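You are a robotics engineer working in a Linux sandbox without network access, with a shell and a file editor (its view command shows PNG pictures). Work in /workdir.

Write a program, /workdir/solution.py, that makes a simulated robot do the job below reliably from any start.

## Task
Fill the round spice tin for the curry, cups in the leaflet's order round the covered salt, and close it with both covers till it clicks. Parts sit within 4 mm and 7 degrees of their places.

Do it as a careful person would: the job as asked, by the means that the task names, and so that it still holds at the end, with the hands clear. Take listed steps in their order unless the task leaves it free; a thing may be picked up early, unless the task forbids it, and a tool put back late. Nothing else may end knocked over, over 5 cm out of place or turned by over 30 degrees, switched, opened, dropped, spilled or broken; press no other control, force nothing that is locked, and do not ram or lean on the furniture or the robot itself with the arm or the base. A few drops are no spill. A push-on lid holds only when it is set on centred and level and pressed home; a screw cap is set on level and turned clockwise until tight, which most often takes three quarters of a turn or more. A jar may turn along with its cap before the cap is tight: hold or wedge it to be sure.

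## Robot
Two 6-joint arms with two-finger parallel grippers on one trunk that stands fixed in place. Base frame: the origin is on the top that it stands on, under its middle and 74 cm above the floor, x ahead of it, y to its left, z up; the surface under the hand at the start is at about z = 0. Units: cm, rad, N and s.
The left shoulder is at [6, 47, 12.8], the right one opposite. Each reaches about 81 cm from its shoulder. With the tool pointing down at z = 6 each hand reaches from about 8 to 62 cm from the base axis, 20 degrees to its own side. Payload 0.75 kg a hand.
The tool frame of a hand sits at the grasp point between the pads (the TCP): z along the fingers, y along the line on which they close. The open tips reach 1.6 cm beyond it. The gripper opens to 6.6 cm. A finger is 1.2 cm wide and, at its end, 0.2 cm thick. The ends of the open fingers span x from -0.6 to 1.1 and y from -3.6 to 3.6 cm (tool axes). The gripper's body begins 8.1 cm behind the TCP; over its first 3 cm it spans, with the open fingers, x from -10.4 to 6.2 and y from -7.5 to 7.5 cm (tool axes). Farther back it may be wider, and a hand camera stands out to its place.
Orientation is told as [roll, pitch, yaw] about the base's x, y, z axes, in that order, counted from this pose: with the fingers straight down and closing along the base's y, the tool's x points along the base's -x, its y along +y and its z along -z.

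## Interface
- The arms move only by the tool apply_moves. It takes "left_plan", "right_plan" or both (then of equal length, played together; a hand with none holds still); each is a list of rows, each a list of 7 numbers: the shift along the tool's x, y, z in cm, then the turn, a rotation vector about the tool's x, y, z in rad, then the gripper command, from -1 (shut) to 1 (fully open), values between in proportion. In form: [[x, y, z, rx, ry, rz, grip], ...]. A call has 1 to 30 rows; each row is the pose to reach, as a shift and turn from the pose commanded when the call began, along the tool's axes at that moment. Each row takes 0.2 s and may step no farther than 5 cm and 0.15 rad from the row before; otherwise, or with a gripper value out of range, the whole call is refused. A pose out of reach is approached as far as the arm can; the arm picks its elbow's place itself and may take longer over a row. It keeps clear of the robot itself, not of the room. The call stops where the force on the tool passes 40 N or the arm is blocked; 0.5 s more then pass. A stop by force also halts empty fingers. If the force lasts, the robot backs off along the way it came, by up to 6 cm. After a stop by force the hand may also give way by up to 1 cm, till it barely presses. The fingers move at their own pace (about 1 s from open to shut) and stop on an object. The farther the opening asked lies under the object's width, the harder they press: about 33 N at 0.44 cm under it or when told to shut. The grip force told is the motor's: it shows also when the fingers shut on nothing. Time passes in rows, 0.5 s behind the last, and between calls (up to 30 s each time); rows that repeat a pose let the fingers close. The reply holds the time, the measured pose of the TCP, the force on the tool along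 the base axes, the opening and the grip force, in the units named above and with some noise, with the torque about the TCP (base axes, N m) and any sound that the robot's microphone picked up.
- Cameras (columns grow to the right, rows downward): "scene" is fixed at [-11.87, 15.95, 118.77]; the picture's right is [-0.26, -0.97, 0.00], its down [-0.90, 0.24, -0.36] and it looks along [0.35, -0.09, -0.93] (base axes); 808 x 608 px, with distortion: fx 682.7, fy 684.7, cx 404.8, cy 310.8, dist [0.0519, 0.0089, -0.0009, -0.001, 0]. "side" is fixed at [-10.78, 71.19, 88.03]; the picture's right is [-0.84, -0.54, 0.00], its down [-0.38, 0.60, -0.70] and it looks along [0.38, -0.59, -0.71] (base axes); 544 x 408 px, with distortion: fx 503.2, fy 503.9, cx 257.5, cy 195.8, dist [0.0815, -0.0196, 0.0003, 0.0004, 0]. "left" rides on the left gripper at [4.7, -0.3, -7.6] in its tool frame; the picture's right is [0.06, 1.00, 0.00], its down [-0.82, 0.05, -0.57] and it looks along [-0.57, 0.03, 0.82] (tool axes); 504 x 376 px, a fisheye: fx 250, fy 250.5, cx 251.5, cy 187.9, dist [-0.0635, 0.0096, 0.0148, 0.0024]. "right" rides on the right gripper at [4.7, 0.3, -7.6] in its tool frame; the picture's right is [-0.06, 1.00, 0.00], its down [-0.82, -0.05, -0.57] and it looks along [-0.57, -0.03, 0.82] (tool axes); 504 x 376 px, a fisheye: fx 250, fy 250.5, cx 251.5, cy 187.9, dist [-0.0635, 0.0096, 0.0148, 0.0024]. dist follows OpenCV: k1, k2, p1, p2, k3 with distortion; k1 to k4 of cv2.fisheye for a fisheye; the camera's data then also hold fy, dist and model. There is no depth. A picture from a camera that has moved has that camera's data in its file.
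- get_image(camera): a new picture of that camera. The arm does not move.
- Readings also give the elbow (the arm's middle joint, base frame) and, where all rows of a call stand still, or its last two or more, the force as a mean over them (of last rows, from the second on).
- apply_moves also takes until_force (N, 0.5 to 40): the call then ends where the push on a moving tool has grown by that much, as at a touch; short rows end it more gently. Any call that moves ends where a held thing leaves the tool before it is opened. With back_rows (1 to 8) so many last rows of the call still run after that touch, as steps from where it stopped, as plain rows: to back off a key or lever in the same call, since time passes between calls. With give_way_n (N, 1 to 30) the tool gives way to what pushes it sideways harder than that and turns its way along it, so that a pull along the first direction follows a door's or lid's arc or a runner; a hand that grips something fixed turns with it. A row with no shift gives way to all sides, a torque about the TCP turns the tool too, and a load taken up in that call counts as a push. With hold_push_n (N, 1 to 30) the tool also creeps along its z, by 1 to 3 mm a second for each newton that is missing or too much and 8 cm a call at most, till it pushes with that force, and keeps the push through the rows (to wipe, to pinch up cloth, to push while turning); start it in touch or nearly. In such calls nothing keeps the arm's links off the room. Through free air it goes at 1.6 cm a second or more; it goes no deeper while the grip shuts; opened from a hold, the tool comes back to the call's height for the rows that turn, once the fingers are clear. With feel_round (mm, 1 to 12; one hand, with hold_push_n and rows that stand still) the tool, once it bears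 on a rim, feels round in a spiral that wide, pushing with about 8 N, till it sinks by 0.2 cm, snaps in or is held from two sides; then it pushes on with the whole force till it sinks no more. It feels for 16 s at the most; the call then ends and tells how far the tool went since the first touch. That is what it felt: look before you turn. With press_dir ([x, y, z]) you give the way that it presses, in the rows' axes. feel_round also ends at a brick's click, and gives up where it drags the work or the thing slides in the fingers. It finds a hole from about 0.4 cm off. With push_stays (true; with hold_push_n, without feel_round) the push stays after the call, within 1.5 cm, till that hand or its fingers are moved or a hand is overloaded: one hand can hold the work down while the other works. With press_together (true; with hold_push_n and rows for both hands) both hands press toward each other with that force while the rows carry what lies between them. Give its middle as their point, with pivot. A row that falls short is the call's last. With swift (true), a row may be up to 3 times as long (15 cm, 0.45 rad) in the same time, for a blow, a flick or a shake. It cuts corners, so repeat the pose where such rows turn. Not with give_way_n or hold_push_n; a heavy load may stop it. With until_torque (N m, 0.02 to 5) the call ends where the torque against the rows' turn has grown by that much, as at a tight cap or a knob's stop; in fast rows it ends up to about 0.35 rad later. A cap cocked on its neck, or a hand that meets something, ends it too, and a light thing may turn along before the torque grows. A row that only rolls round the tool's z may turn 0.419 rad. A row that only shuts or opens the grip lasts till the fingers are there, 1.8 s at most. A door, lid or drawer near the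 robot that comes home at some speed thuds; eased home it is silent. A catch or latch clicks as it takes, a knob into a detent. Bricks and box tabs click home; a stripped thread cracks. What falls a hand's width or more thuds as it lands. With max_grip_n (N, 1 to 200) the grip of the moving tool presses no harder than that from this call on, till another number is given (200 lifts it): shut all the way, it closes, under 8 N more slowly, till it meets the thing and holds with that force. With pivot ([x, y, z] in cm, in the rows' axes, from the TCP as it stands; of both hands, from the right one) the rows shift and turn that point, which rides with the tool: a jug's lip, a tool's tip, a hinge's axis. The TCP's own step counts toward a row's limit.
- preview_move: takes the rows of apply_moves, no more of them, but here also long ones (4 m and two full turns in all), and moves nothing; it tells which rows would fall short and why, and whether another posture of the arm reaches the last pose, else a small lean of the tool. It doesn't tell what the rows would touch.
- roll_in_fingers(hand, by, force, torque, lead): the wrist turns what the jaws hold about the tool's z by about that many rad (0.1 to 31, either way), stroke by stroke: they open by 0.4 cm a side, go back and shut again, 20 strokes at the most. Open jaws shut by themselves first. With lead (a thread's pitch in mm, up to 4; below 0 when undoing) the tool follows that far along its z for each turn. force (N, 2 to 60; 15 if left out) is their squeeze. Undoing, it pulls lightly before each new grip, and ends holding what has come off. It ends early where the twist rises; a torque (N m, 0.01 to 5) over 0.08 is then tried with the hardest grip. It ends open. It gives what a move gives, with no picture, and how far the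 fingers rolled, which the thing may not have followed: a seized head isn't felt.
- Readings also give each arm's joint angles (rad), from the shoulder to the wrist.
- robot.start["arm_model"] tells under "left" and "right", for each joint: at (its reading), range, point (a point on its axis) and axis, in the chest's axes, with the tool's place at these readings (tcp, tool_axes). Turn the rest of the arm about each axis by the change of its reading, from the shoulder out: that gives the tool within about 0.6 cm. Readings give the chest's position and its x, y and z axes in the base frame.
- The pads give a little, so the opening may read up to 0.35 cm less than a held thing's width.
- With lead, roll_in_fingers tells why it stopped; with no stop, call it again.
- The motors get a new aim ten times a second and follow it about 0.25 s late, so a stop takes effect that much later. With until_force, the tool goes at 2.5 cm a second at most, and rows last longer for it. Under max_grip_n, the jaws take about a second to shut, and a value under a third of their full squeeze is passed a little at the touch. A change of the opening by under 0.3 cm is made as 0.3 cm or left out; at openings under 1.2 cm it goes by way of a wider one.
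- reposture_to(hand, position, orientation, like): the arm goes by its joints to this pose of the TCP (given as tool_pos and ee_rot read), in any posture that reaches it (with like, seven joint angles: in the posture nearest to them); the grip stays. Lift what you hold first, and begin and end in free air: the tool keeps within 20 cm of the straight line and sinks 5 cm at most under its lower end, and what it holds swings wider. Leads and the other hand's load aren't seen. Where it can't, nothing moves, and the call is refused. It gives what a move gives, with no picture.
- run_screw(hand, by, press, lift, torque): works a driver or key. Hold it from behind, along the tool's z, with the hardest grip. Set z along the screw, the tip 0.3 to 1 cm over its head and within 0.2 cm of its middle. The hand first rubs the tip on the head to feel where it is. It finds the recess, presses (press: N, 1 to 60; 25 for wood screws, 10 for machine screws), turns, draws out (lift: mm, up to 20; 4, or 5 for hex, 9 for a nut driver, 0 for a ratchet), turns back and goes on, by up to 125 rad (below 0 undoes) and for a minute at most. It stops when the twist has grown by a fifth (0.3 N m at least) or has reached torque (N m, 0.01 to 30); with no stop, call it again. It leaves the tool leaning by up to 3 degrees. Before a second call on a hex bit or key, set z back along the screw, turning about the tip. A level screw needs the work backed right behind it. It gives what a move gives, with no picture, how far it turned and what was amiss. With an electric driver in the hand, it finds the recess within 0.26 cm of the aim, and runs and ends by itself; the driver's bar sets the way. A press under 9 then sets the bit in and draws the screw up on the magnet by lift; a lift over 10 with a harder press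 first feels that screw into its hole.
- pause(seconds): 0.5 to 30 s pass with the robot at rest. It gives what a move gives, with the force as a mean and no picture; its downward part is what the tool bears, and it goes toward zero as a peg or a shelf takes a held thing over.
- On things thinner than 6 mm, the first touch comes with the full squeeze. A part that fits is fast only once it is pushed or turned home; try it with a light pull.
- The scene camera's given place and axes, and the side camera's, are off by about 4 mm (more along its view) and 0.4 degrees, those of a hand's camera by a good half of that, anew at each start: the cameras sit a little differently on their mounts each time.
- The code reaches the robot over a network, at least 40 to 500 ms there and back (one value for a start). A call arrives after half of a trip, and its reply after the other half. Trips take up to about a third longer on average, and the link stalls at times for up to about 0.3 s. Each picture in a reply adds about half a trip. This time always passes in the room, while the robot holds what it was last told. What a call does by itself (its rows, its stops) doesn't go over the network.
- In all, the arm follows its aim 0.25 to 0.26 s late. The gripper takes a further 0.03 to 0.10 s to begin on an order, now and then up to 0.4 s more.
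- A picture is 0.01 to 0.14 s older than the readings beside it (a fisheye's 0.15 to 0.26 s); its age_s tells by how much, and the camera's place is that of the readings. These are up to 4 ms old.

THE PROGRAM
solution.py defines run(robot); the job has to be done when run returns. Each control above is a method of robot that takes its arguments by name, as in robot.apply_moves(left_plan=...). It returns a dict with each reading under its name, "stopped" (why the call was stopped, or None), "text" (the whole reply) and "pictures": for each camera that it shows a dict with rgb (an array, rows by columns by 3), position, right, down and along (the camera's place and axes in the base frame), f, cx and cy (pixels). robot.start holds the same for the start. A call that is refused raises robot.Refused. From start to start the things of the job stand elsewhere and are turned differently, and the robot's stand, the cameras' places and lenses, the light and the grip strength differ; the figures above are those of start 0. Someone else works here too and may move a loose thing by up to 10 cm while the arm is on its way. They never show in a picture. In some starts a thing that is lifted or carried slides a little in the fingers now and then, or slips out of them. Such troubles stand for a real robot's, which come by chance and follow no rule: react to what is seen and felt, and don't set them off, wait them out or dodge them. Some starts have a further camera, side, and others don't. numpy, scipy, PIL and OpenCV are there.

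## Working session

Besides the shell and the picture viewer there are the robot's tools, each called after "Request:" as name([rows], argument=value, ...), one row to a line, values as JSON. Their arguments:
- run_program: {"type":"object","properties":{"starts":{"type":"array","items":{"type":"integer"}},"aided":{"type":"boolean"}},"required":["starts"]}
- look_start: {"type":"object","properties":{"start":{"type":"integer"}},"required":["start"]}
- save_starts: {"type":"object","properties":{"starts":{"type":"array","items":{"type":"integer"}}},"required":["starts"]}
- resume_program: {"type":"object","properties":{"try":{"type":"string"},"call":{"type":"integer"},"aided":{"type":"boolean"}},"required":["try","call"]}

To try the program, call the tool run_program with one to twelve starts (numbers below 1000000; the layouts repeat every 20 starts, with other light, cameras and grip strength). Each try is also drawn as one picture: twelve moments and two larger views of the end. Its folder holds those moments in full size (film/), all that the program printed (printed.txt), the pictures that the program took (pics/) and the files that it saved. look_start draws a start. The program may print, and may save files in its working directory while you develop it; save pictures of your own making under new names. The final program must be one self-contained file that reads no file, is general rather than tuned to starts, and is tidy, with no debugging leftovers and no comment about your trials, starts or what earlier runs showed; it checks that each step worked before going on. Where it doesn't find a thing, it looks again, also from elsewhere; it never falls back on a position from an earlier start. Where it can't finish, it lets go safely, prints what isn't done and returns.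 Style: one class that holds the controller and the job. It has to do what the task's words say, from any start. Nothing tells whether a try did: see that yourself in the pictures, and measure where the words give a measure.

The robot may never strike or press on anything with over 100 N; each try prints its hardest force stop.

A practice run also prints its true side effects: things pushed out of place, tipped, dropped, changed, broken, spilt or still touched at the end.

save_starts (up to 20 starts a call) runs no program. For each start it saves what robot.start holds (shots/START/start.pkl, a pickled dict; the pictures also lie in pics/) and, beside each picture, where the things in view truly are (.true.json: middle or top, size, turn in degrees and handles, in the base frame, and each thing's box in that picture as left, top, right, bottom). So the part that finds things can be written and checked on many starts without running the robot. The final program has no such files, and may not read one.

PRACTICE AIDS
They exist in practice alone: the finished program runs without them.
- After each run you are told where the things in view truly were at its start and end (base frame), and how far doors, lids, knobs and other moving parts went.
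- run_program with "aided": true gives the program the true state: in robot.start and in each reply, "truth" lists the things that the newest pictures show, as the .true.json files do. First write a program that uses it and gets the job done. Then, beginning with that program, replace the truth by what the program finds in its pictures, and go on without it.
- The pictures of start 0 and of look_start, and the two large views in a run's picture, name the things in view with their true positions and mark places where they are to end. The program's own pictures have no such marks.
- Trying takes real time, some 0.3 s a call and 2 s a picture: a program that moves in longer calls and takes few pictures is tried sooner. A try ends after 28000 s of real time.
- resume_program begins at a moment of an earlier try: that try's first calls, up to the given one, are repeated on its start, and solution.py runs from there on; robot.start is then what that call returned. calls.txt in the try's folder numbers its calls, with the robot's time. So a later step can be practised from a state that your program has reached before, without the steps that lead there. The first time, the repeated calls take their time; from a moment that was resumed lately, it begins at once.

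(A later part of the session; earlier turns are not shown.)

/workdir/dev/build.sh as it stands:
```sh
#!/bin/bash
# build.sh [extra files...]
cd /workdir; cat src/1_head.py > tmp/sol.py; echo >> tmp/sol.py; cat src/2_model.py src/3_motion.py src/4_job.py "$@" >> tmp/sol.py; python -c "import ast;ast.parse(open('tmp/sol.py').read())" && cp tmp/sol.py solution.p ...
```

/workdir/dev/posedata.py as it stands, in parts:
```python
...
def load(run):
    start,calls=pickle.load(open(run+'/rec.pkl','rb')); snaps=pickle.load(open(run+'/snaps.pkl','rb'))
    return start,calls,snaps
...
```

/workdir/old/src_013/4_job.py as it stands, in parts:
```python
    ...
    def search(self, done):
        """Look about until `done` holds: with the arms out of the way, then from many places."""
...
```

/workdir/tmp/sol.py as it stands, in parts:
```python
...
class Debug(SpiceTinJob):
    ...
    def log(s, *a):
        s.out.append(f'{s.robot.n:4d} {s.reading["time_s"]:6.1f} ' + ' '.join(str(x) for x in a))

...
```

```bash
cd /workdir; cat > tmp/sc.py <<'E'
import re,glob,numpy as np
rows=[]
for f in sorted(glob.glob('runs/0[123]*_start*/log.txt')):
    L=open(f).read().split('\n'); on=False
    for i,l in enumerate(L):
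        if ' PUT ' in l: on='salt cover' in l
        if on and ' bear 2 ' in l:
            for k in (1,2):
                m=re.search(r'at \[(.*?)\] tilt \[(.*?)\] true \[.*?\] \[(.*?), (.*?)\] (\d+)',L[i+k])
                if m:
                    z=float(m[1].split()[2]); t=np.hypot(*map(float,m[2].split()))
                    rows.append((z+2.8*np.radians(t),z,t,float(m[3]),float(m[4]),int(m[5]),f.split('/')[1],'SLID' in L[i+k])); break
rows.sort()
print(len(rows))
for r in rows: print('%.2f z %.2f t %.1f true %.1f %.1f %d %s %s'%r)
E
python tmp/sc.py | awk 'NR==1 || NR%5==2 || $1>3.5'
```

```text
102
3.35 z 3.33 t 0.3 true 3.4 5.3 0 013_start13 False
3.41 z 3.40 t 0.3 true 3.4 5.3 0 011_start4 False
3.45 z 3.43 t 0.4 true 3.4 5.3 0 026_start41 False
3.47 z 3.44 t 0.5 true 3.4 5.3 0 026_start47 False
3.48 z 3.45 t 0.5 true 3.4 5.3 0 013_start7 False
3.48 z 3.48 t 0.1 true 3.4 5.4 1 019_start25 True
3.50 z 3.48 t 0.5 true 3.4 5.3 0 026_start38 False
3.51 z 3.46 t 0.9 true 3.4 5.3 0 026_start55 False
3.51 z 3.49 t 0.3 true 3.4 5.4 1 015_start10 False
3.51 z 3.48 t 0.6 true 3.4 5.3 0 019_start27 False
3.51 z 3.45 t 1.2 true 3.4 5.3 0 015_start18 False
3.51 z 3.49 t 0.4 true 3.4 5.3 0 032_start578 False
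3.51 z 3.50 t 0.2 true 3.4 5.3 0 016_start8 False
3.51 z 3.50 t 0.2 true 3.4 5.3 0 024_start23 False
3.51 z 3.50 t 0.3 true 3.4 5.3 0 026_start54 False
3.51 z 3.51 t 0.1 true 3.4 5.3 0 032_start523 False
3.51 z 3.51 t 0.1 true 3.4 5.4 1 019_start20 False
3.52 z 3.50 t 0.4 true 3.4 5.3 0 014_start15 False
3.52 z 3.48 t 0.8 true 3.4 5.3 0 026_start53 False
3.53 z 3.50 t 0.6 true 3.4 5.3 0 019_start31 False
3.53 z 3.50 t 0.6 true 3.4 5.3 0 017_start3 False
3.53 z 3.52 t 0.2 true 3.4 5.4 0 032_start77 False
3.53 z 3.50 t 0.6 true 3.4 5.3 0 026_start45 False
3.53 z 3.51 t 0.4 true 3.4 5.3 0 019_start33 False
3.53 z 3.51 t 0.4 true 3.4 5.3 0 032_start69 False
3.54 z 3.43 t 2.3 true 3.4 5.3 0 019_start21 False
3.56 z 3.54 t 0.3 true 3.4 5.3 0 015_start17 False
3.56 z 3.54 t 0.4 true 3.4 5.3 0 026_start39 False
3.56 z 3.53 t 0.7 true 3.4 5.3 0 024_start32 False
3.56 z 3.55 t 0.3 true 3.4 5.3 0 026_start51 False
3.57 z 3.55 t 0.3 true 3.4 5.3 0 032_start514 False
3.57 z 3.56 t 0.1 true 3.4 5.3 0 018_start1 False
3.57 z 3.55 t 0.4 true 3.4 5.3 0 024_start26 False
3.59 z 3.58 t 0.1 true 3.4 5.3 0 026_start40 False
3.60 z 3.59 t 0.3 true 3.4 5.4 1 014_start16 False
3.62 z 3.61 t 0.2 true 3.3 5.9 5 014_start16 False
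3.64 z 3.62 t 0.5 true 3.2 5.9 6 014_start15 False
3.68 z 3.66 t 0.4 true 3.4 5.3 0 032_start523 True
3.68 z 3.63 t 1.1 true 3.3 5.9 6 024_start32 False
3.72 z 3.71 t 0.2 true 3.8 5.7 0 018_start4 False
3.72 z 3.65 t 1.5 true 3.4 5.4 1 018_start9 False
3.73 z 3.70 t 0.6 true 3.8 5.7 0 018_start4 False
3.73 z 3.66 t 1.5 true 3.4 5.3 0 032_start523 True
3.73 z 3.63 t 2.1 true 3.4 5.3 0 032_start523 True
3.74 z 3.73 t 0.3 true 3.8 5.7 0 018_start4 False
3.77 z 3.75 t 0.4 true 3.8 5.7 0 018_start6 False
3.77 z 3.74 t 0.6 true 3.8 5.7 0 018_start4 False
3.77 z 3.74 t 0.7 true 3.8 5.7 0 018_start4 False
3.80 z 3.79 t 0.2 true 3.8 5.7 0 018_start4 False
3.80 z 3.78 t 0.4 true 3.8 5.7 0 018_start4 False
3.80 z 3.76 t 0.9 true 3.8 5.7 0 018_start4 False
3.81 z 3.79 t 0.4 true 3.8 5.7 0 018_start4 False
3.81 z 3.77 t 0.8 true 3.8 5.7 0 018_start6 False
3.81 z 3.76 t 1.0 true 3.8 5.7 0 018_start4 False
3.81 z 3.78 t 0.6 true 3.8 5.7 0 018_start4 False
3.81 z 3.79 t 0.5 true 3.8 5.7 0 018_start6 False
3.82 z 3.78 t 0.7 true 3.8 5.7 0 018_start6 False
3.82 z 3.80 t 0.3 true 3.8 5.7 0 018_start6 False
3.82 z 3.79 t 0.6 true 3.8 5.7 0 018_start4 False
3.83 z 3.81 t 0.5 true 3.8 5.7 0 018_start4 False
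3.84 z 3.80 t 0.7 true 3.8 5.7 0 018_start4 False
3.84 z 3.83 t 0.1 true 3.9 5.9 0 018_start4 False
3.84 z 3.81 t 0.6 true 3.8 5.7 0 018_start4 False
3.85 z 3.74 t 2.2 true 3.4 5.6 2 032_start523 True
3.85 z 3.80 t 1.0 true 3.8 5.7 0 018_start6 False
3.85 z 3.80 t 1.0 true 3.8 5.7 0 018_start4 False
3.86 z 3.82 t 0.8 true 3.8 5.7 0 018_start4 False
3.86 z 3.81 t 1.1 true 3.7 5.7 1 026_start41 False
3.87 z 3.83 t 0.7 true 3.8 5.7 0 018_start4 False
3.88 z 3.84 t 0.9 true 3.8 5.7 0 018_start4 False
3.88 z 3.84 t 0.9 true 3.8 5.7 0 018_start4 False
3.88 z 3.86 t 0.5 true 3.8 5.7 0 018_start4 False
3.90 z 3.90 t 0.1 true 3.5 5.8 3 032_start523 True
3.93 z 3.88 t 1.1 true 3.8 5.8 1 018_start4 False
4.02 z 3.83 t 3.9 true 3.4 5.9 4 019_start25 True
4.12 z 3.92 t 4.1 true 3.4 5.9 4 032_start523 True
4.26 z 4.22 t 0.8 true 3.2 5.9 6 032_start523 False
```

```bash
cd /workdir; dev/build.sh; grep -c "practice\|truth\|pickle" solution.py; md5sum solution.py; cp solution.py old/solution_033.py; tail -5 solution.py
```

```text
0
78ceba72e740bd771f88965e37af664b  solution.py
        print(f"Not done. Not in place: {', '.join(left)}." if left else "The tin is filled and has clicked shut.")


def run(robot):
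    SpiceTinJob(robot).work()
```

Request:
run_program(starts=[110,111,112,113,114,115,116,117,118,119,122])

```text
start 110: the program ran to its end; ended at 670 s after 334 calls; force stops 0; side effects: none; picture: runs/033_start110/film.png
truly, at the start (base frame, cm): round spice tin middle [38.9, 0.2, 3.3], turned -89.0 degrees; salt cup middle [32.1, -16.9, 1.7], turned -144.0 degrees; turmeric cup middle [40.7, 18.3, 1.7], turned -173.0 degrees; mustard seed cup middle [51.9, -16.5, 1.7], turned -97.0 degrees; chilli powder cup middle [9.9, 4.6, 1.7], turned 70.0 degrees; curry leaf cup middle [19.6, 9.3, 1.7], turned 125.0 degrees; split gram cup middle [16.6, -23.1, 1.7], turned 8.0 degrees; cumin cup middle [31.5, 22.3, 1.7], turned 179.0 degrees; flat inner cover middle [37.9, 38.8, 0.9], turned 172.0 degrees; salt cover middle [26.1, -40.3, 1.0], turned 61.0 degrees; domed cover middle [47.9, -40.8, 2.1], turned -59.0 degrees; leaflet middle [67.0, 6.3, 13.3], turned -88.0 degrees
truly, at the end (base frame, cm): round spice tin middle [38.8, 0.0, 3.3], turned -89.0 degrees; salt cup middle [38.7, 0.1, 2.1], turned -138.0 degrees; turmeric cup middle [32.5, -0.1, 2.1], turned -134.0 degrees; mustard seed cup middle [35.7, -5.5, 2.1], turned 160.0 degrees; chilli powder cup middle [42.0, -5.5, 2.1], turned 143.0 degrees; curry leaf cup middle [45.2, 0.1, 2.1], turned 64.0 degrees; split gram cup middle [41.8, 5.6, 2.1], turned 164.0 degrees; cumin cup middle [35.6, 5.4, 2.1], turned 159.0 degrees; flat inner cover middle [38.8, 0.1, 6.3], turned 132.0 degrees; salt cover middle [38.7, 0.1, 4.3], turned 98.0 degrees; domed cover middle [38.8, 0.0, 7.7], turned -16.0 degrees
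Setback: the flat cover is not where it was.
The tin is filled and has clicked shut.

start 111: the program ran to its end; ended at 505 s after 316 calls; force stops 0; side effects: none; picture: runs/033_start111/film.png
truly, at the start (base frame, cm): round spice tin middle [47.3, -0.8, 3.3], turned -102.0 degrees; salt cup middle [35.8, -24.6, 1.7], turned -159.0 degrees; turmeric cup middle [51.0, 18.2, 1.7], turned 49.0 degrees; mustard seed cup middle [25.9, -23.8, 1.7], turned 6.0 degrees; chilli powder cup middle [15.8, 29.8, 1.7], turned 111.0 degrees; curry leaf cup middle [29.5, -7.2, 1.7], turned -122.0 degrees; split gram cup middle [17.3, -7.6, 1.7], turned 155.0 degrees; cumin cup middle [20.1, 9.0, 1.7], turned 81.0 degrees; flat inner cover middle [47.5, 39.1, 0.9], turned 29.0 degrees; salt cover middle [23.5, -39.2, 1.0], turned 162.0 degrees; domed cover middle [45.5, -43.4, 2.1], turned -17.0 degrees; leaflet middle [71.6, 0.0, 13.3], turned -90.0 degrees
truly, at the end (base frame, cm): round spice tin middle [47.1, -0.9, 3.3], turned -101.0 degrees; salt cup middle [47.1, -0.8, 2.1], turned -146.0 degrees; turmeric cup middle [40.9, 0.4, 2.1], turned 168.0 degrees; mustard seed cup middle [42.9, -5.6, 2.1], turned -6.0 degrees; curry leaf cup middle [53.4, -2.2, 2.1], turned -82.0 degrees; split gram cup middle [51.3, 3.9, 2.1], turned -122.0 degrees; cumin cup middle [45.0, 5.1, 2.1], turned 82.0 degrees; flat inner cover middle [47.1, -0.8, 6.3], turned -8.0 degrees; salt cover middle [47.1, -0.8, 4.3], turned -62.0 degrees; domed cover middle [47.1, -0.9, 7.7], turned 27.0 degrees
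The tin is filled and has clicked shut.

start 112: the program ran to its end; ended at 561 s after 368 calls; force stops 0; side effects: none; picture: runs/033_start112/film.png
truly, at the start (base frame, cm): round spice tin middle [42.8, 14.2, 3.3], turned -50.0 degrees; salt cup middle [27.6, -8.9, 1.7], turned 84.0 degrees; turmeric cup middle [20.5, 13.1, 1.7], turned -19.0 degrees; mustard seed cup middle [56.0, -5.0, 1.7], turned -176.0 degrees; chilli powder cup middle [9.8, 17.5, 1.7], turned -69.0 degrees; curry leaf cup middle [19.4, 0.3, 1.7], turned -91.0 degrees; split gram cup middle [15.1, -11.0, 1.7], turned -161.0 degrees; cumin cup middle [28.5, 55.7, 1.7], turned -70.0 degrees; flat inner cover middle [52.6, 49.4, 0.9], turned -161.0 degrees; salt cover middle [12.1, -21.6, 1.0], turned 39.0 degrees; domed cover middle [47.3, -24.8, 2.1], turned -96.0 degrees
truly, at the end (base frame, cm): round spice tin middle [42.8, 14.2, 3.3], turned -50.0 degrees; turmeric cup middle [36.9, 16.3, 2.1], turned 18.0 degrees; chilli powder cup middle [43.9, 8.0, 2.1], turned -75.0 degrees; curry leaf cup middle [48.8, 12.0, 2.1], turned -36.0 degrees; split gram cup middle [47.6, 18.2, 2.1], turned -39.0 degrees; cumin cup middle [41.7, 20.4, 2.1], turned -179.0 degrees; flat inner cover middle [42.7, 14.3, 6.2], turned 155.0 degrees; salt cover middle [42.9, 14.3, 4.3], turned 93.0 degrees; domed cover middle [42.8, 14.2, 7.7], turned -26.0 degrees
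The tin is filled and has clicked shut.

start 113: the program ran to its end; ended at 505 s after 340 calls; force stops 0; side effects: none; picture: runs/033_start113/film.png
truly, at the start (base frame, cm): round spice tin middle [42.2, -0.7, 3.3], turned -97.0 degrees; salt cup middle [27.0, -36.8, 1.7], turned -37.0 degrees; turmeric cup middle [27.6, 42.9, 1.7], turned -9.0 degrees; mustard seed cup middle [23.2, -5.8, 1.7], turned 178.0 degrees; chilli powder cup middle [16.9, 19.0, 1.7], turned 38.0 degrees; curry leaf cup middle [29.4, 30.9, 1.7], turned -113.0 degrees; split gram cup middle [24.7, 4.0, 1.7], turned -35.0 degrees; cumin cup middle [51.1, 15.4, 1.7], turned -96.0 degrees; flat inner cover middle [51.9, 39.2, 0.9], turned -43.0 degrees; salt cover middle [41.2, -18.5, 1.0], turned 60.0 degrees; domed cover middle [43.9, -43.5, 2.1], turned -94.0 degrees; leaflet middle [70.8, -7.1, 13.3], turned -95.0 degrees
truly, at the end (base frame, cm): round spice tin middle [41.8, -0.8, 3.3], turned -96.0 degrees; salt cup middle [41.8, -0.9, 2.1], turned -11.0 degrees; turmeric cup middle [35.5, 0.0, 2.1], turned -10.0 degrees; mustard seed cup middle [38.0, -5.9, 2.1], turned 158.0 degrees; chilli powder cup middle [44.5, -6.6, 2.1], turned 34.0 degrees; curry leaf cup middle [48.1, -1.4, 2.1], turned -122.0 degrees; split gram cup middle [45.6, 4.3, 2.1], turned -169.0 degrees; cumin cup middle [39.3, 5.0, 2.1], turned 43.0 degrees; flat inner cover middle [41.9, -0.9, 6.3], turned -87.0 degrees; domed cover middle [41.8, -0.8, 7.7], turned -49.0 degrees
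The tin is filled and has clicked shut.

start 114: the program ran to its end; ended at 557 s after 371 calls; force stops 0; side effects: none; picture: runs/033_start114/film.png
truly, at the start (base frame, cm): round spice tin middle [36.4, -6.9, 3.3], turned -177.0 degrees; salt cup middle [12.9, -8.9, 1.7], turned -58.0 degrees; turmeric cup middle [41.8, 13.9, 1.7], turned 29.0 degrees; mustard seed cup middle [15.8, 6.4, 1.7], turned -120.0 degrees; chilli powder cup middle [24.5, 45.3, 1.7], turned -80.0 degrees; curry leaf cup middle [27.3, 20.9, 1.7], turned -92.0 degrees; split gram cup middle [17.6, -22.2, 1.7], turned -61.0 degrees; cumin cup middle [25.0, 30.6, 1.7], turned 128.0 degrees; flat inner cover middle [48.0, 46.7, 0.9], turned -159.0 degrees; salt cover middle [19.0, -38.1, 1.0], turned -119.0 degrees; domed cover middle [40.8, -36.3, 2.1], turned -123.0 degrees; leaflet middle [60.6, 10.6, 13.3], turned -84.0 degrees
truly, at the end (base frame, cm): round spice tin middle [36.4, -7.0, 3.3], turned -177.0 degrees; salt cup middle [36.4, -7.0, 2.1], turned -82.0 degrees; mustard seed cup middle [31.0, -10.4, 2.1], turned -168.0 degrees; chilli powder cup middle [36.7, -13.3, 2.1], turned -154.0 degrees; curry leaf cup middle [42.1, -9.9, 2.1], turned -70.0 degrees; split gram cup middle [41.7, -3.5, 2.1], turned -96.0 degrees; cumin cup middle [36.2, -0.7, 2.1], turned 76.0 degrees; flat inner cover middle [36.4, -7.0, 6.3], turned 141.0 degrees; salt cover middle [36.4, -7.0, 4.3], turned -28.0 degrees; domed cover middle [36.4, -7.0, 7.7], turned -83.0 degrees
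Setback: stopped in row 6 (right hand): the held thing left the tool; the commanded pose is now the measured one.
The tin is filled and has clicked shut.

start 115: the program ran to its end; ended at 562 s after 302 calls; force stops 0; side effects: none; picture: runs/033_start115/film.png
truly, at the start (base frame, cm): round spice tin middle [36.3, -1.4, 3.3], turned -88.0 degrees; salt cup middle [25.0, -24.6, 1.7], turned 101.0 degrees; turmeric cup middle [34.1, 16.4, 1.7], turned 66.0 degrees; mustard seed cup middle [53.6, -9.9, 1.7], turned 167.0 degrees; chilli powder cup middle [14.9, 2.0, 1.7], turned -158.0 degrees; curry leaf cup middle [43.3, 15.7, 1.7], turned -43.0 degrees; split gram cup middle [15.3, -10.8, 1.7], turned -165.0 degrees; cumin cup middle [13.1, 24.2, 1.7], turned -84.0 degrees; flat inner cover middle [41.8, 36.7, 0.9], turned -100.0 degrees; salt cover middle [36.9, -38.9, 1.0], turned -13.0 degrees; domed cover middle [59.5, -36.8, 2.1], turned 152.0 degrees; leaflet middle [70.4, 0.7, 13.3], turned -92.0 degrees
truly, at the end (base frame, cm): round spice tin middle [36.3, -1.5, 3.3], turned -88.0 degrees; salt cup middle [36.4, -1.5, 2.1], turned 109.0 degrees; turmeric cup middle [29.9, -1.7, 2.1], turned -70.0 degrees; mustard seed cup middle [33.3, -7.0, 2.1], turned 20.0 degrees; chilli powder cup middle [39.6, -6.9, 2.1], turned -127.0 degrees; curry leaf cup middle [42.6, -1.3, 2.1], turned -15.0 degrees; split gram cup middle [39.2, 4.1, 2.1], turned -21.0 degrees; cumin cup middle [32.9, 3.9, 2.1], turned -79.0 degrees; flat inner cover middle [36.3, -1.4, 6.3], turned -142.0 degrees; salt cover middle [36.4, -1.5, 4.3], turned 30.0 degrees; domed cover middle [36.3, -1.5, 7.7], turned -164.0 degrees
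Setback: the curry leaf is not where it was.
The tin is filled and has clicked shut.

start 116: the program ran to its end; ended at 638 s after 329 calls; force stops 0; side effects: none; picture: runs/033_start116/film.png
truly, at the start (base frame, cm): round spice tin middle [40.0, 0.0, 3.3], turned -90.0 degrees; salt cup middle [28.1, -43.1, 1.7], turned -104.0 degrees; turmeric cup middle [56.3, -2.8, 1.7], turned 117.0 degrees; mustard seed cup middle [12.1, -20.3, 1.7], turned 156.0 degrees; chilli powder cup middle [12.4, 32.5, 1.7], turned -2.0 degrees; curry leaf cup middle [21.7, -3.2, 1.7], turned -37.0 degrees; split gram cup middle [49.8, -17.0, 1.7], turned 149.0 degrees; cumin cup middle [22.1, 21.8, 1.7], turned 143.0 degrees; flat inner cover middle [41.6, 32.4, 0.9], turned -21.0 degrees; salt cover middle [24.2, -12.8, 1.0], turned 98.0 degrees; domed cover middle [51.4, -40.4, 2.1], turned 132.0 degrees; leaflet middle [73.9, 1.3, 13.3], turned -90.0 degrees
truly, at the end (base frame, cm): round spice tin middle [40.0, -0.2, 3.3], turned -90.0 degrees; salt cup middle [39.9, -0.1, 2.1], turned -57.0 degrees; turmeric cup middle [33.6, -0.1, 2.1], turned -169.0 degrees; mustard seed cup middle [36.7, -5.6, 2.1], turned 132.0 degrees; chilli powder cup middle [43.1, -5.7, 2.1], turned 161.0 degrees; curry leaf cup middle [46.3, -0.2, 2.1], turned 16.0 degrees; split gram cup middle [43.2, 5.3, 2.1], turned -23.0 degrees; cumin cup middle [36.9, 5.3, 2.1], turned 139.0 degrees; flat inner cover middle [40.0, -0.2, 6.2], turned -53.0 degrees; salt cover middle [39.9, -0.1, 4.3], turned 98.0 degrees; domed cover middle [40.0, -0.2, 7.7], turned 179.0 degrees
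Setback: the cumin is not where it was.
The tin is filled and has clicked shut.

start 117: the program ran to its end; ended at 492 s after 313 calls; force stops 0; side effects: none; picture: runs/033_start117/film.png
truly, at the start (base frame, cm): round spice tin middle [37.1, -3.6, 3.3], turned -179.0 degrees; salt cup middle [16.6, -21.6, 1.7], turned -14.0 degrees; turmeric cup middle [46.2, 11.6, 1.7], turned -175.0 degrees; mustard seed cup middle [19.2, 1.3, 1.7], turned 84.0 degrees; chilli powder cup middle [25.5, 29.2, 1.7], turned -157.0 degrees; curry leaf cup middle [31.2, 12.8, 1.7], turned 94.0 degrees; split gram cup middle [27.4, -44.0, 1.7], turned 91.0 degrees; cumin cup middle [8.4, 31.8, 1.7], turned 19.0 degrees; flat inner cover middle [54.3, 40.2, 0.9], turned 132.0 degrees; salt cover middle [19.7, -30.3, 1.0], turned -75.0 degrees; domed cover middle [46.7, -28.0, 2.1], turned -85.0 degrees; leaflet middle [71.9, -1.3, 13.3], turned -91.0 degrees
truly, at the end (base frame, cm): round spice tin middle [37.1, -3.5, 3.3], turned -179.0 degrees; salt cup middle [37.0, -3.5, 2.1], turned -27.0 degrees; turmeric cup middle [31.6, -0.4, 2.1], turned -166.0 degrees; mustard seed cup middle [31.7, -6.8, 2.1], turned 32.0 degrees; curry leaf cup middle [42.7, -6.5, 2.1], turned 102.0 degrees; split gram cup middle [42.5, -0.3, 2.1], turned 113.0 degrees; cumin cup middle [37.0, 2.9, 2.1], turned 19.0 degrees; flat inner cover middle [37.1, -3.4, 6.3], turned 81.0 degrees; salt cover middle [37.0, -3.5, 4.3], turned -77.0 degrees; domed cover middle [37.1, -3.5, 7.7], turned -54.0 degrees
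The tin is filled and has clicked shut.

start 118: the program ran to its end; ended at 498 s after 315 calls; force stops 0; side effects: none; picture: runs/033_start118/film.png
truly, at the start (base frame, cm): round spice tin middle [41.5, -1.5, 3.3], turned -88.0 degrees; salt cup middle [14.6, -30.9, 1.7], turned -90.0 degrees; turmeric cup middle [34.3, 17.8, 1.7], turned 142.0 degrees; mustard seed cup middle [24.7, -14.4, 1.7], turned 143.0 degrees; chilli powder cup middle [19.8, 16.6, 1.7], turned 53.0 degrees; curry leaf cup middle [20.8, 5.8, 1.7], turned 72.0 degrees; split gram cup middle [17.6, -4.6, 1.7], turned -30.0 degrees; cumin cup middle [31.1, 28.3, 1.7], turned 78.0 degrees; flat inner cover middle [41.2, 48.9, 0.9], turned -171.0 degrees; salt cover middle [38.5, -18.1, 1.0], turned 43.0 degrees; domed cover middle [52.3, -43.0, 2.1], turned -155.0 degrees; leaflet middle [69.9, -0.8, 13.3], turned -96.0 degrees
truly, at the end (base frame, cm): round spice tin middle [41.2, -1.6, 3.3], turned -86.0 degrees; salt cup middle [41.1, -1.6, 2.1], turned 54.0 degrees; turmeric cup middle [34.9, -2.1, 2.1], turned 9.0 degrees; mustard seed cup middle [38.4, -7.3, 2.1], turned 134.0 degrees; chilli powder cup middle [44.7, -7.0, 2.1], turned 61.0 degrees; curry leaf cup middle [47.5, -1.3, 2.1], turned 16.0 degrees; split gram cup middle [44.0, 4.0, 2.1], turned 35.0 degrees; cumin cup middle [37.7, 3.6, 2.1], turned 57.0 degrees; flat inner cover middle [41.2, -1.6, 6.2], turned 132.0 degrees; salt cover middle [41.1, -1.6, 4.3], turned 53.0 degrees; domed cover middle [41.2, -1.6, 7.7], turned -108.0 degrees
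The tin is filled and has clicked shut.

start 119: the program ran to its end; ended at 522 s after 315 calls; force stops 0; side effects: none; picture: runs/033_start119/film.png
truly, at the start (base frame, cm): round spice tin middle [33.4, 7.3, 3.3], turned 5.0 degrees; salt cup middle [14.8, -33.2, 1.7], turned 156.0 degrees; turmeric cup middle [50.0, 1.5, 1.7], turned -122.0 degrees; mustard seed cup middle [15.6, 7.8, 1.7], turned -37.0 degrees; chilli powder cup middle [38.3, 26.5, 1.7], turned 154.0 degrees; curry leaf cup middle [8.1, 29.8, 1.7], turned -146.0 degrees; split gram cup middle [7.9, -21.1, 1.7], turned 143.0 degrees; cumin cup middle [25.2, 35.1, 1.7], turned -102.0 degrees; flat inner cover middle [43.4, 44.7, 0.9], turned -93.0 degrees; salt cover middle [22.6, -9.8, 1.0], turned 124.0 degrees; domed cover middle [47.7, -38.6, 2.1], turned 145.0 degrees; leaflet middle [67.7, 8.3, 13.3], turned -86.0 degrees
truly, at the end (base frame, cm): round spice tin middle [33.3, 6.7, 3.3], turned 7.0 degrees; salt cup middle [33.3, 6.7, 2.1], turned 15.0 degrees; turmeric cup middle [27.4, 9.2, 2.1], turned -59.0 degrees; mustard seed cup middle [28.2, 3.0, 2.1], turned -112.0 degrees; chilli powder cup middle [34.1, 0.5, 2.1], turned 95.0 degrees; curry leaf cup middle [39.1, 4.3, 2.1], turned -83.0 degrees; split gram cup middle [38.4, 10.6, 2.1], turned -106.0 degrees; cumin cup middle [32.6, 13.0, 2.1], turned -160.0 degrees; flat inner cover middle [33.3, 6.6, 6.3], turned -145.0 degrees; salt cover middle [33.3, 6.7, 4.3], turned 140.0 degrees; domed cover middle [33.3, 6.7, 7.7], turned -161.0 degrees
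The tin is filled and has clicked shut.

start 122: the program ran to its end; ended at 484 s after 310 calls; force stops 0; side effects: none; picture: runs/033_start122/film.png
truly, at the start (base frame, cm): round spice tin middle [32.9, -5.2, 3.3], turned -88.0 degrees; salt cup middle [14.3, -1.5, 1.7], turned -59.0 degrees; turmeric cup middle [27.1, 11.0, 1.7], turned 6.0 degrees; mustard seed cup middle [12.2, -12.2, 1.7], turned 172.0 degrees; chilli powder cup middle [49.3, 8.8, 1.7], turned 158.0 degrees; curry leaf cup middle [21.3, 29.0, 1.7], turned 40.0 degrees; split gram cup middle [30.9, -24.2, 1.7], turned -89.0 degrees; cumin cup middle [9.9, 25.0, 1.7], turned 171.0 degrees; flat inner cover middle [45.9, 33.5, 0.9], turned 180.0 degrees; salt cover middle [44.6, -23.9, 1.0], turned 169.0 degrees; domed cover middle [39.3, -43.2, 2.1], turned 79.0 degrees; leaflet middle [67.7, -10.9, 13.3], turned -92.0 degrees
truly, at the end (base frame, cm): round spice tin middle [32.8, -5.2, 3.3], turned -87.0 degrees; salt cup middle [32.8, -5.1, 2.1], turned -79.0 degrees; turmeric cup middle [26.4, -5.4, 2.1], turned -118.0 degrees; mustard seed cup middle [29.9, -10.8, 2.1], turned 150.0 degrees; chilli powder cup middle [36.2, -10.5, 2.1], turned 118.0 degrees; curry leaf cup middle [39.1, -4.9, 2.1], turned 78.0 degrees; split gram cup middle [35.7, 0.5, 2.1], turned -68.0 degrees; cumin cup middle [29.4, 0.1, 2.1], turned -177.0 degrees; flat inner cover middle [32.8, -5.1, 6.3], turned 135.0 degrees; salt cover middle [32.8, -5.1, 4.3], turned -166.0 degrees; domed cover middle [32.8, -5.2, 7.7], turned 131.0 degrees
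The tin is filled and has clicked shut.
```

View /workdir/runs/033_start114/film.png

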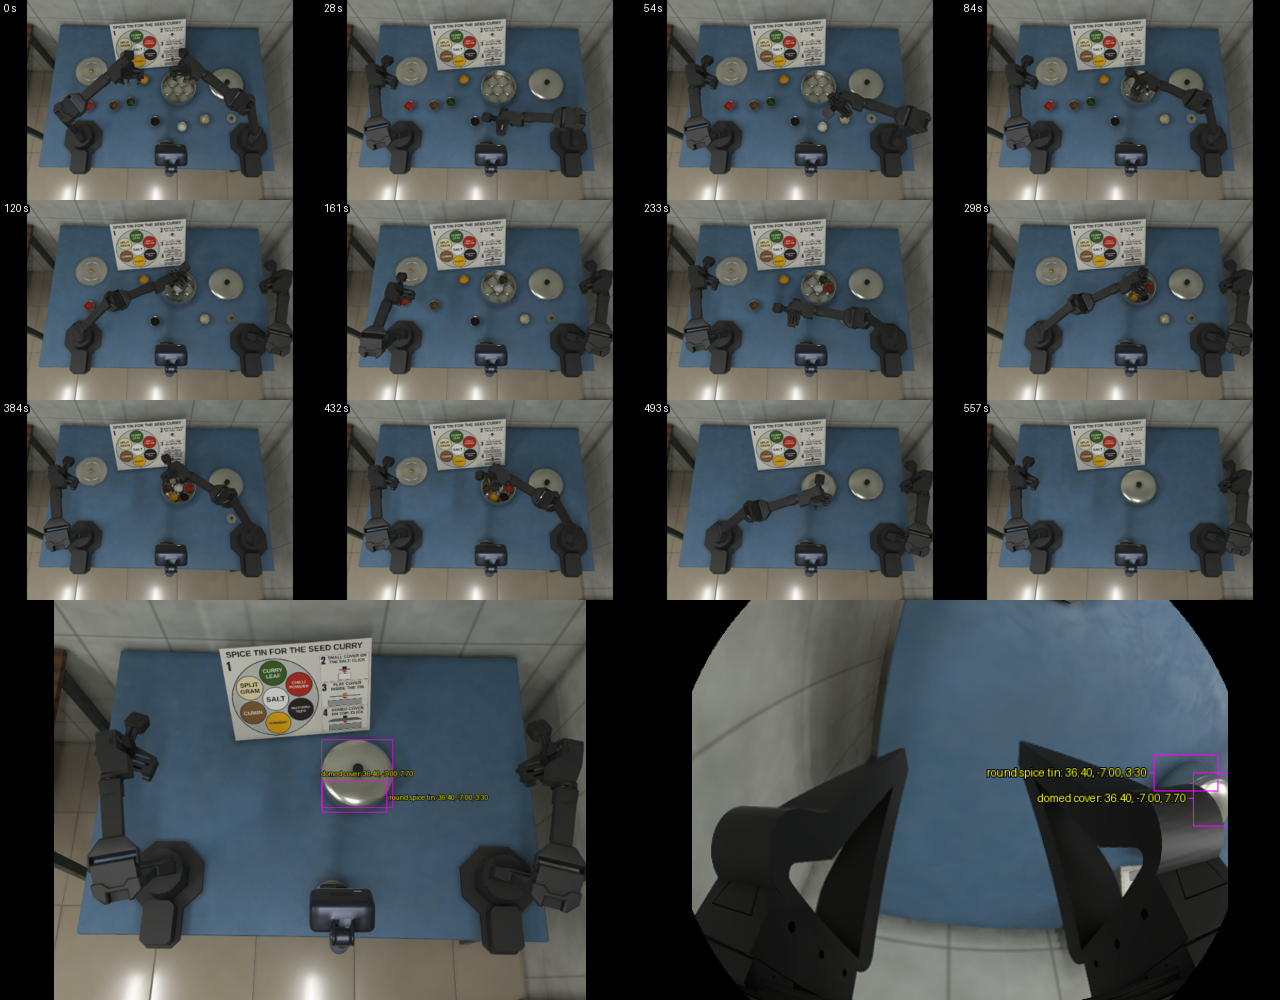

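```bash
cd /workdir; ls runs/033_start112; ls runs/033_start112/pics | tail -40 | tr '\n' ' '; tail -5 runs/033_start112/calls.txt; cat runs/033_start112/printed.txt
```

```text
calls.txt
film
film.png
pics
printed.txt
solution.py
348_scene.json 348_scene.png 351_right.json 351_right.png 353_right.json 353_right.png 355_right.json 355_right.png 358_right.json 358_right.png 360_right.json 360_right.png 366_right.json 366_right.png 367_scene.json 367_scene.png 370_left.json 370_left.png 372_left.json 372_left.png 374_left.json 374_left.png 376_left.json 376_left.png 378_left.json 378_left.png 381_left.json 381_left.png 385_left.json 385_left.png 387_left.json 387_left.png 389_left.json 389_left.png 391_left.json 391_left.png 394_left.json 394_left.png 406_left.json 406_left.png 364 551.9 s apply_moves
365 554.2 s apply_moves
366 556.4 s apply_moves
367 556.5 s get_image
368 560.7 s apply_moves
The tin is filled and has clicked shut.
```

```bash
cd /workdir; cat > dev/filled.py <<'E'
import sys,glob,json,cv2,numpy as np,os,re
tiles=[]
for r in sys.argv[1:]:
    fs=sorted(glob.glob(r+'/pics/*_left.json')+glob.glob(r+'/pics/*_right.json'),key=lambda f:int(os.path.basename(f).split('_')[0]))
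    best=None
    for f in fs:
        d=json.load(open(f)); p=d.get('position') or d.get('pos')
        if not 22<p[2]<26: continue
        im=cv2.imread(f[:-5]+'.png'); h=cv2.cvtColor(im,cv2.COLOR_BGR2HSV)[20:230,120:390]
        yel=((h[...,0]>14)&(h[...,0]<30)&(h[...,1]>170)&(h[...,2]>90)).sum()
        red=(((h[...,0]<7)|(h[...,0]>174))&(h[...,1]>150)&(h[...,2]>70)).sum()
        if min(yel,red)>350: best=(f,im)
    im=cv2.resize(best[1][0:290,90:420],None,fx=1.25,fy=1.25)
    cv2.putText(im,r.split('/')[-1]+' '+os.path.basename(best[0])[:-5],(5,18),0,0.55,(0,255,255),2); tiles.append(im)
while len(tiles)%4: tiles.append(tiles[0]*0)
cv2.imwrite('tmp/o.png',np.vstack([np.hstack(tiles[i:i+4]) for i in range(0,len(tiles),4)]))
E
python dev/filled.py runs/033_start*
```

```text
(no output)
```

View /workdir/tmp/o.png

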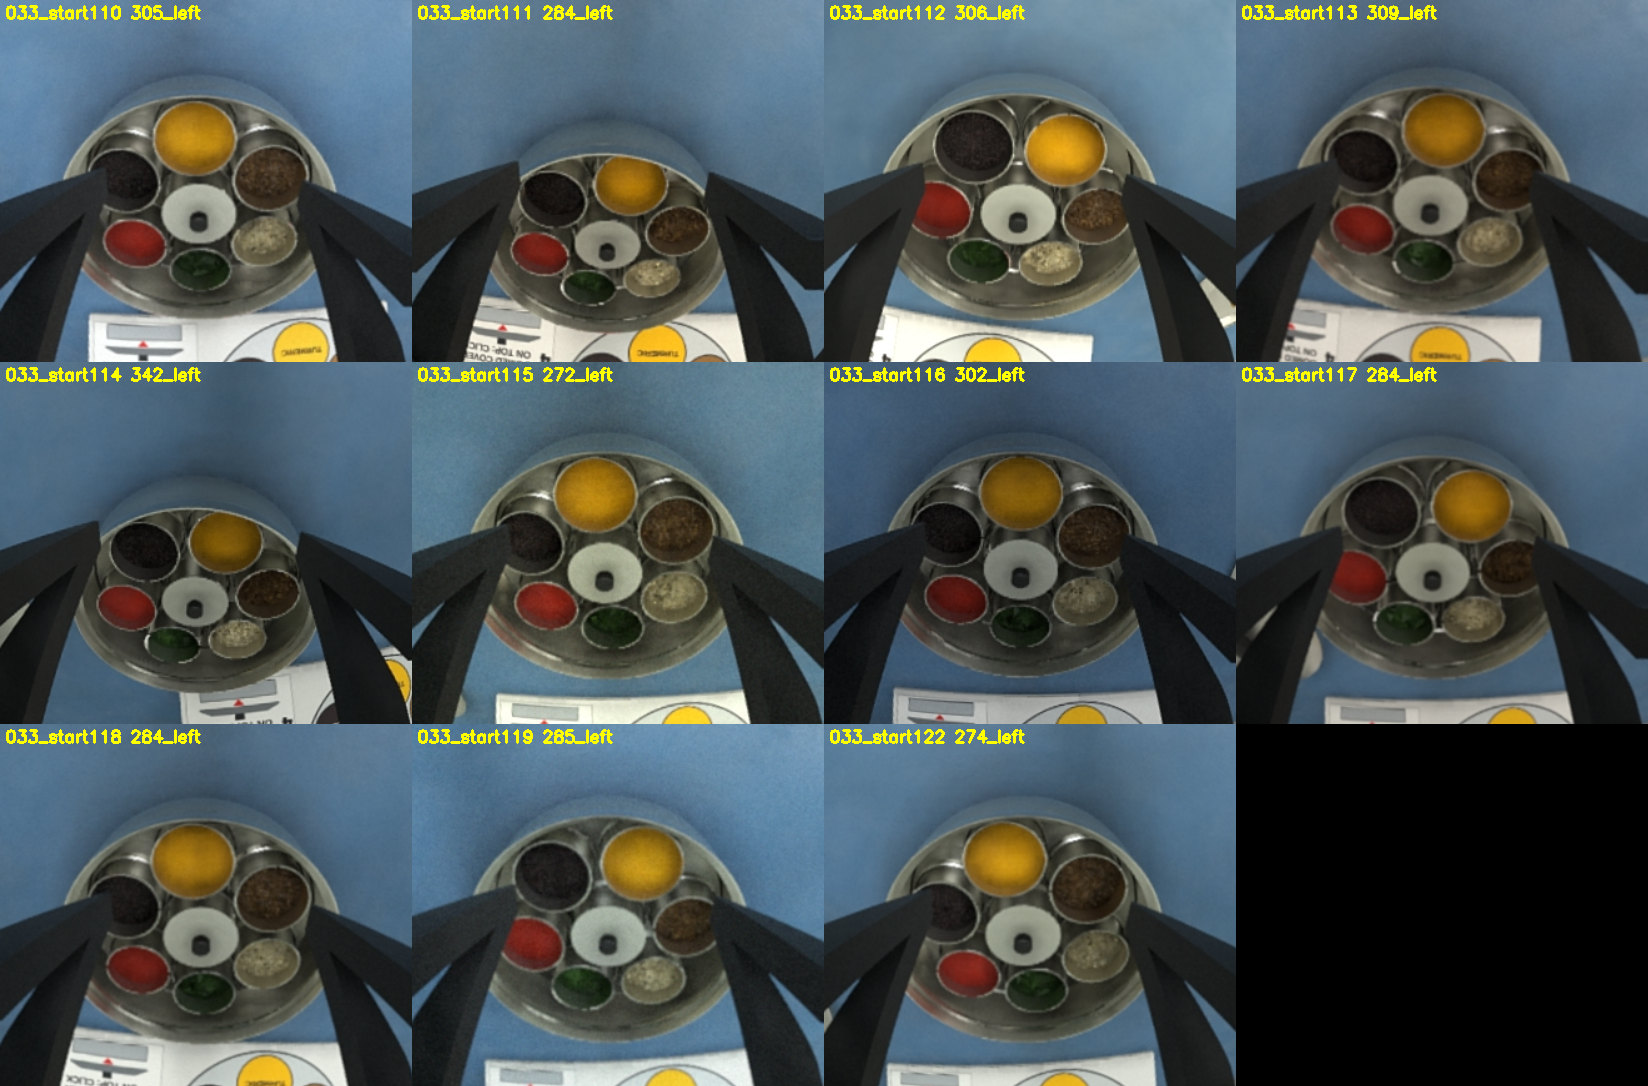

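```bash
cd /workdir
dev/build.sh dev/debug.py
```

```text
(no output)
```

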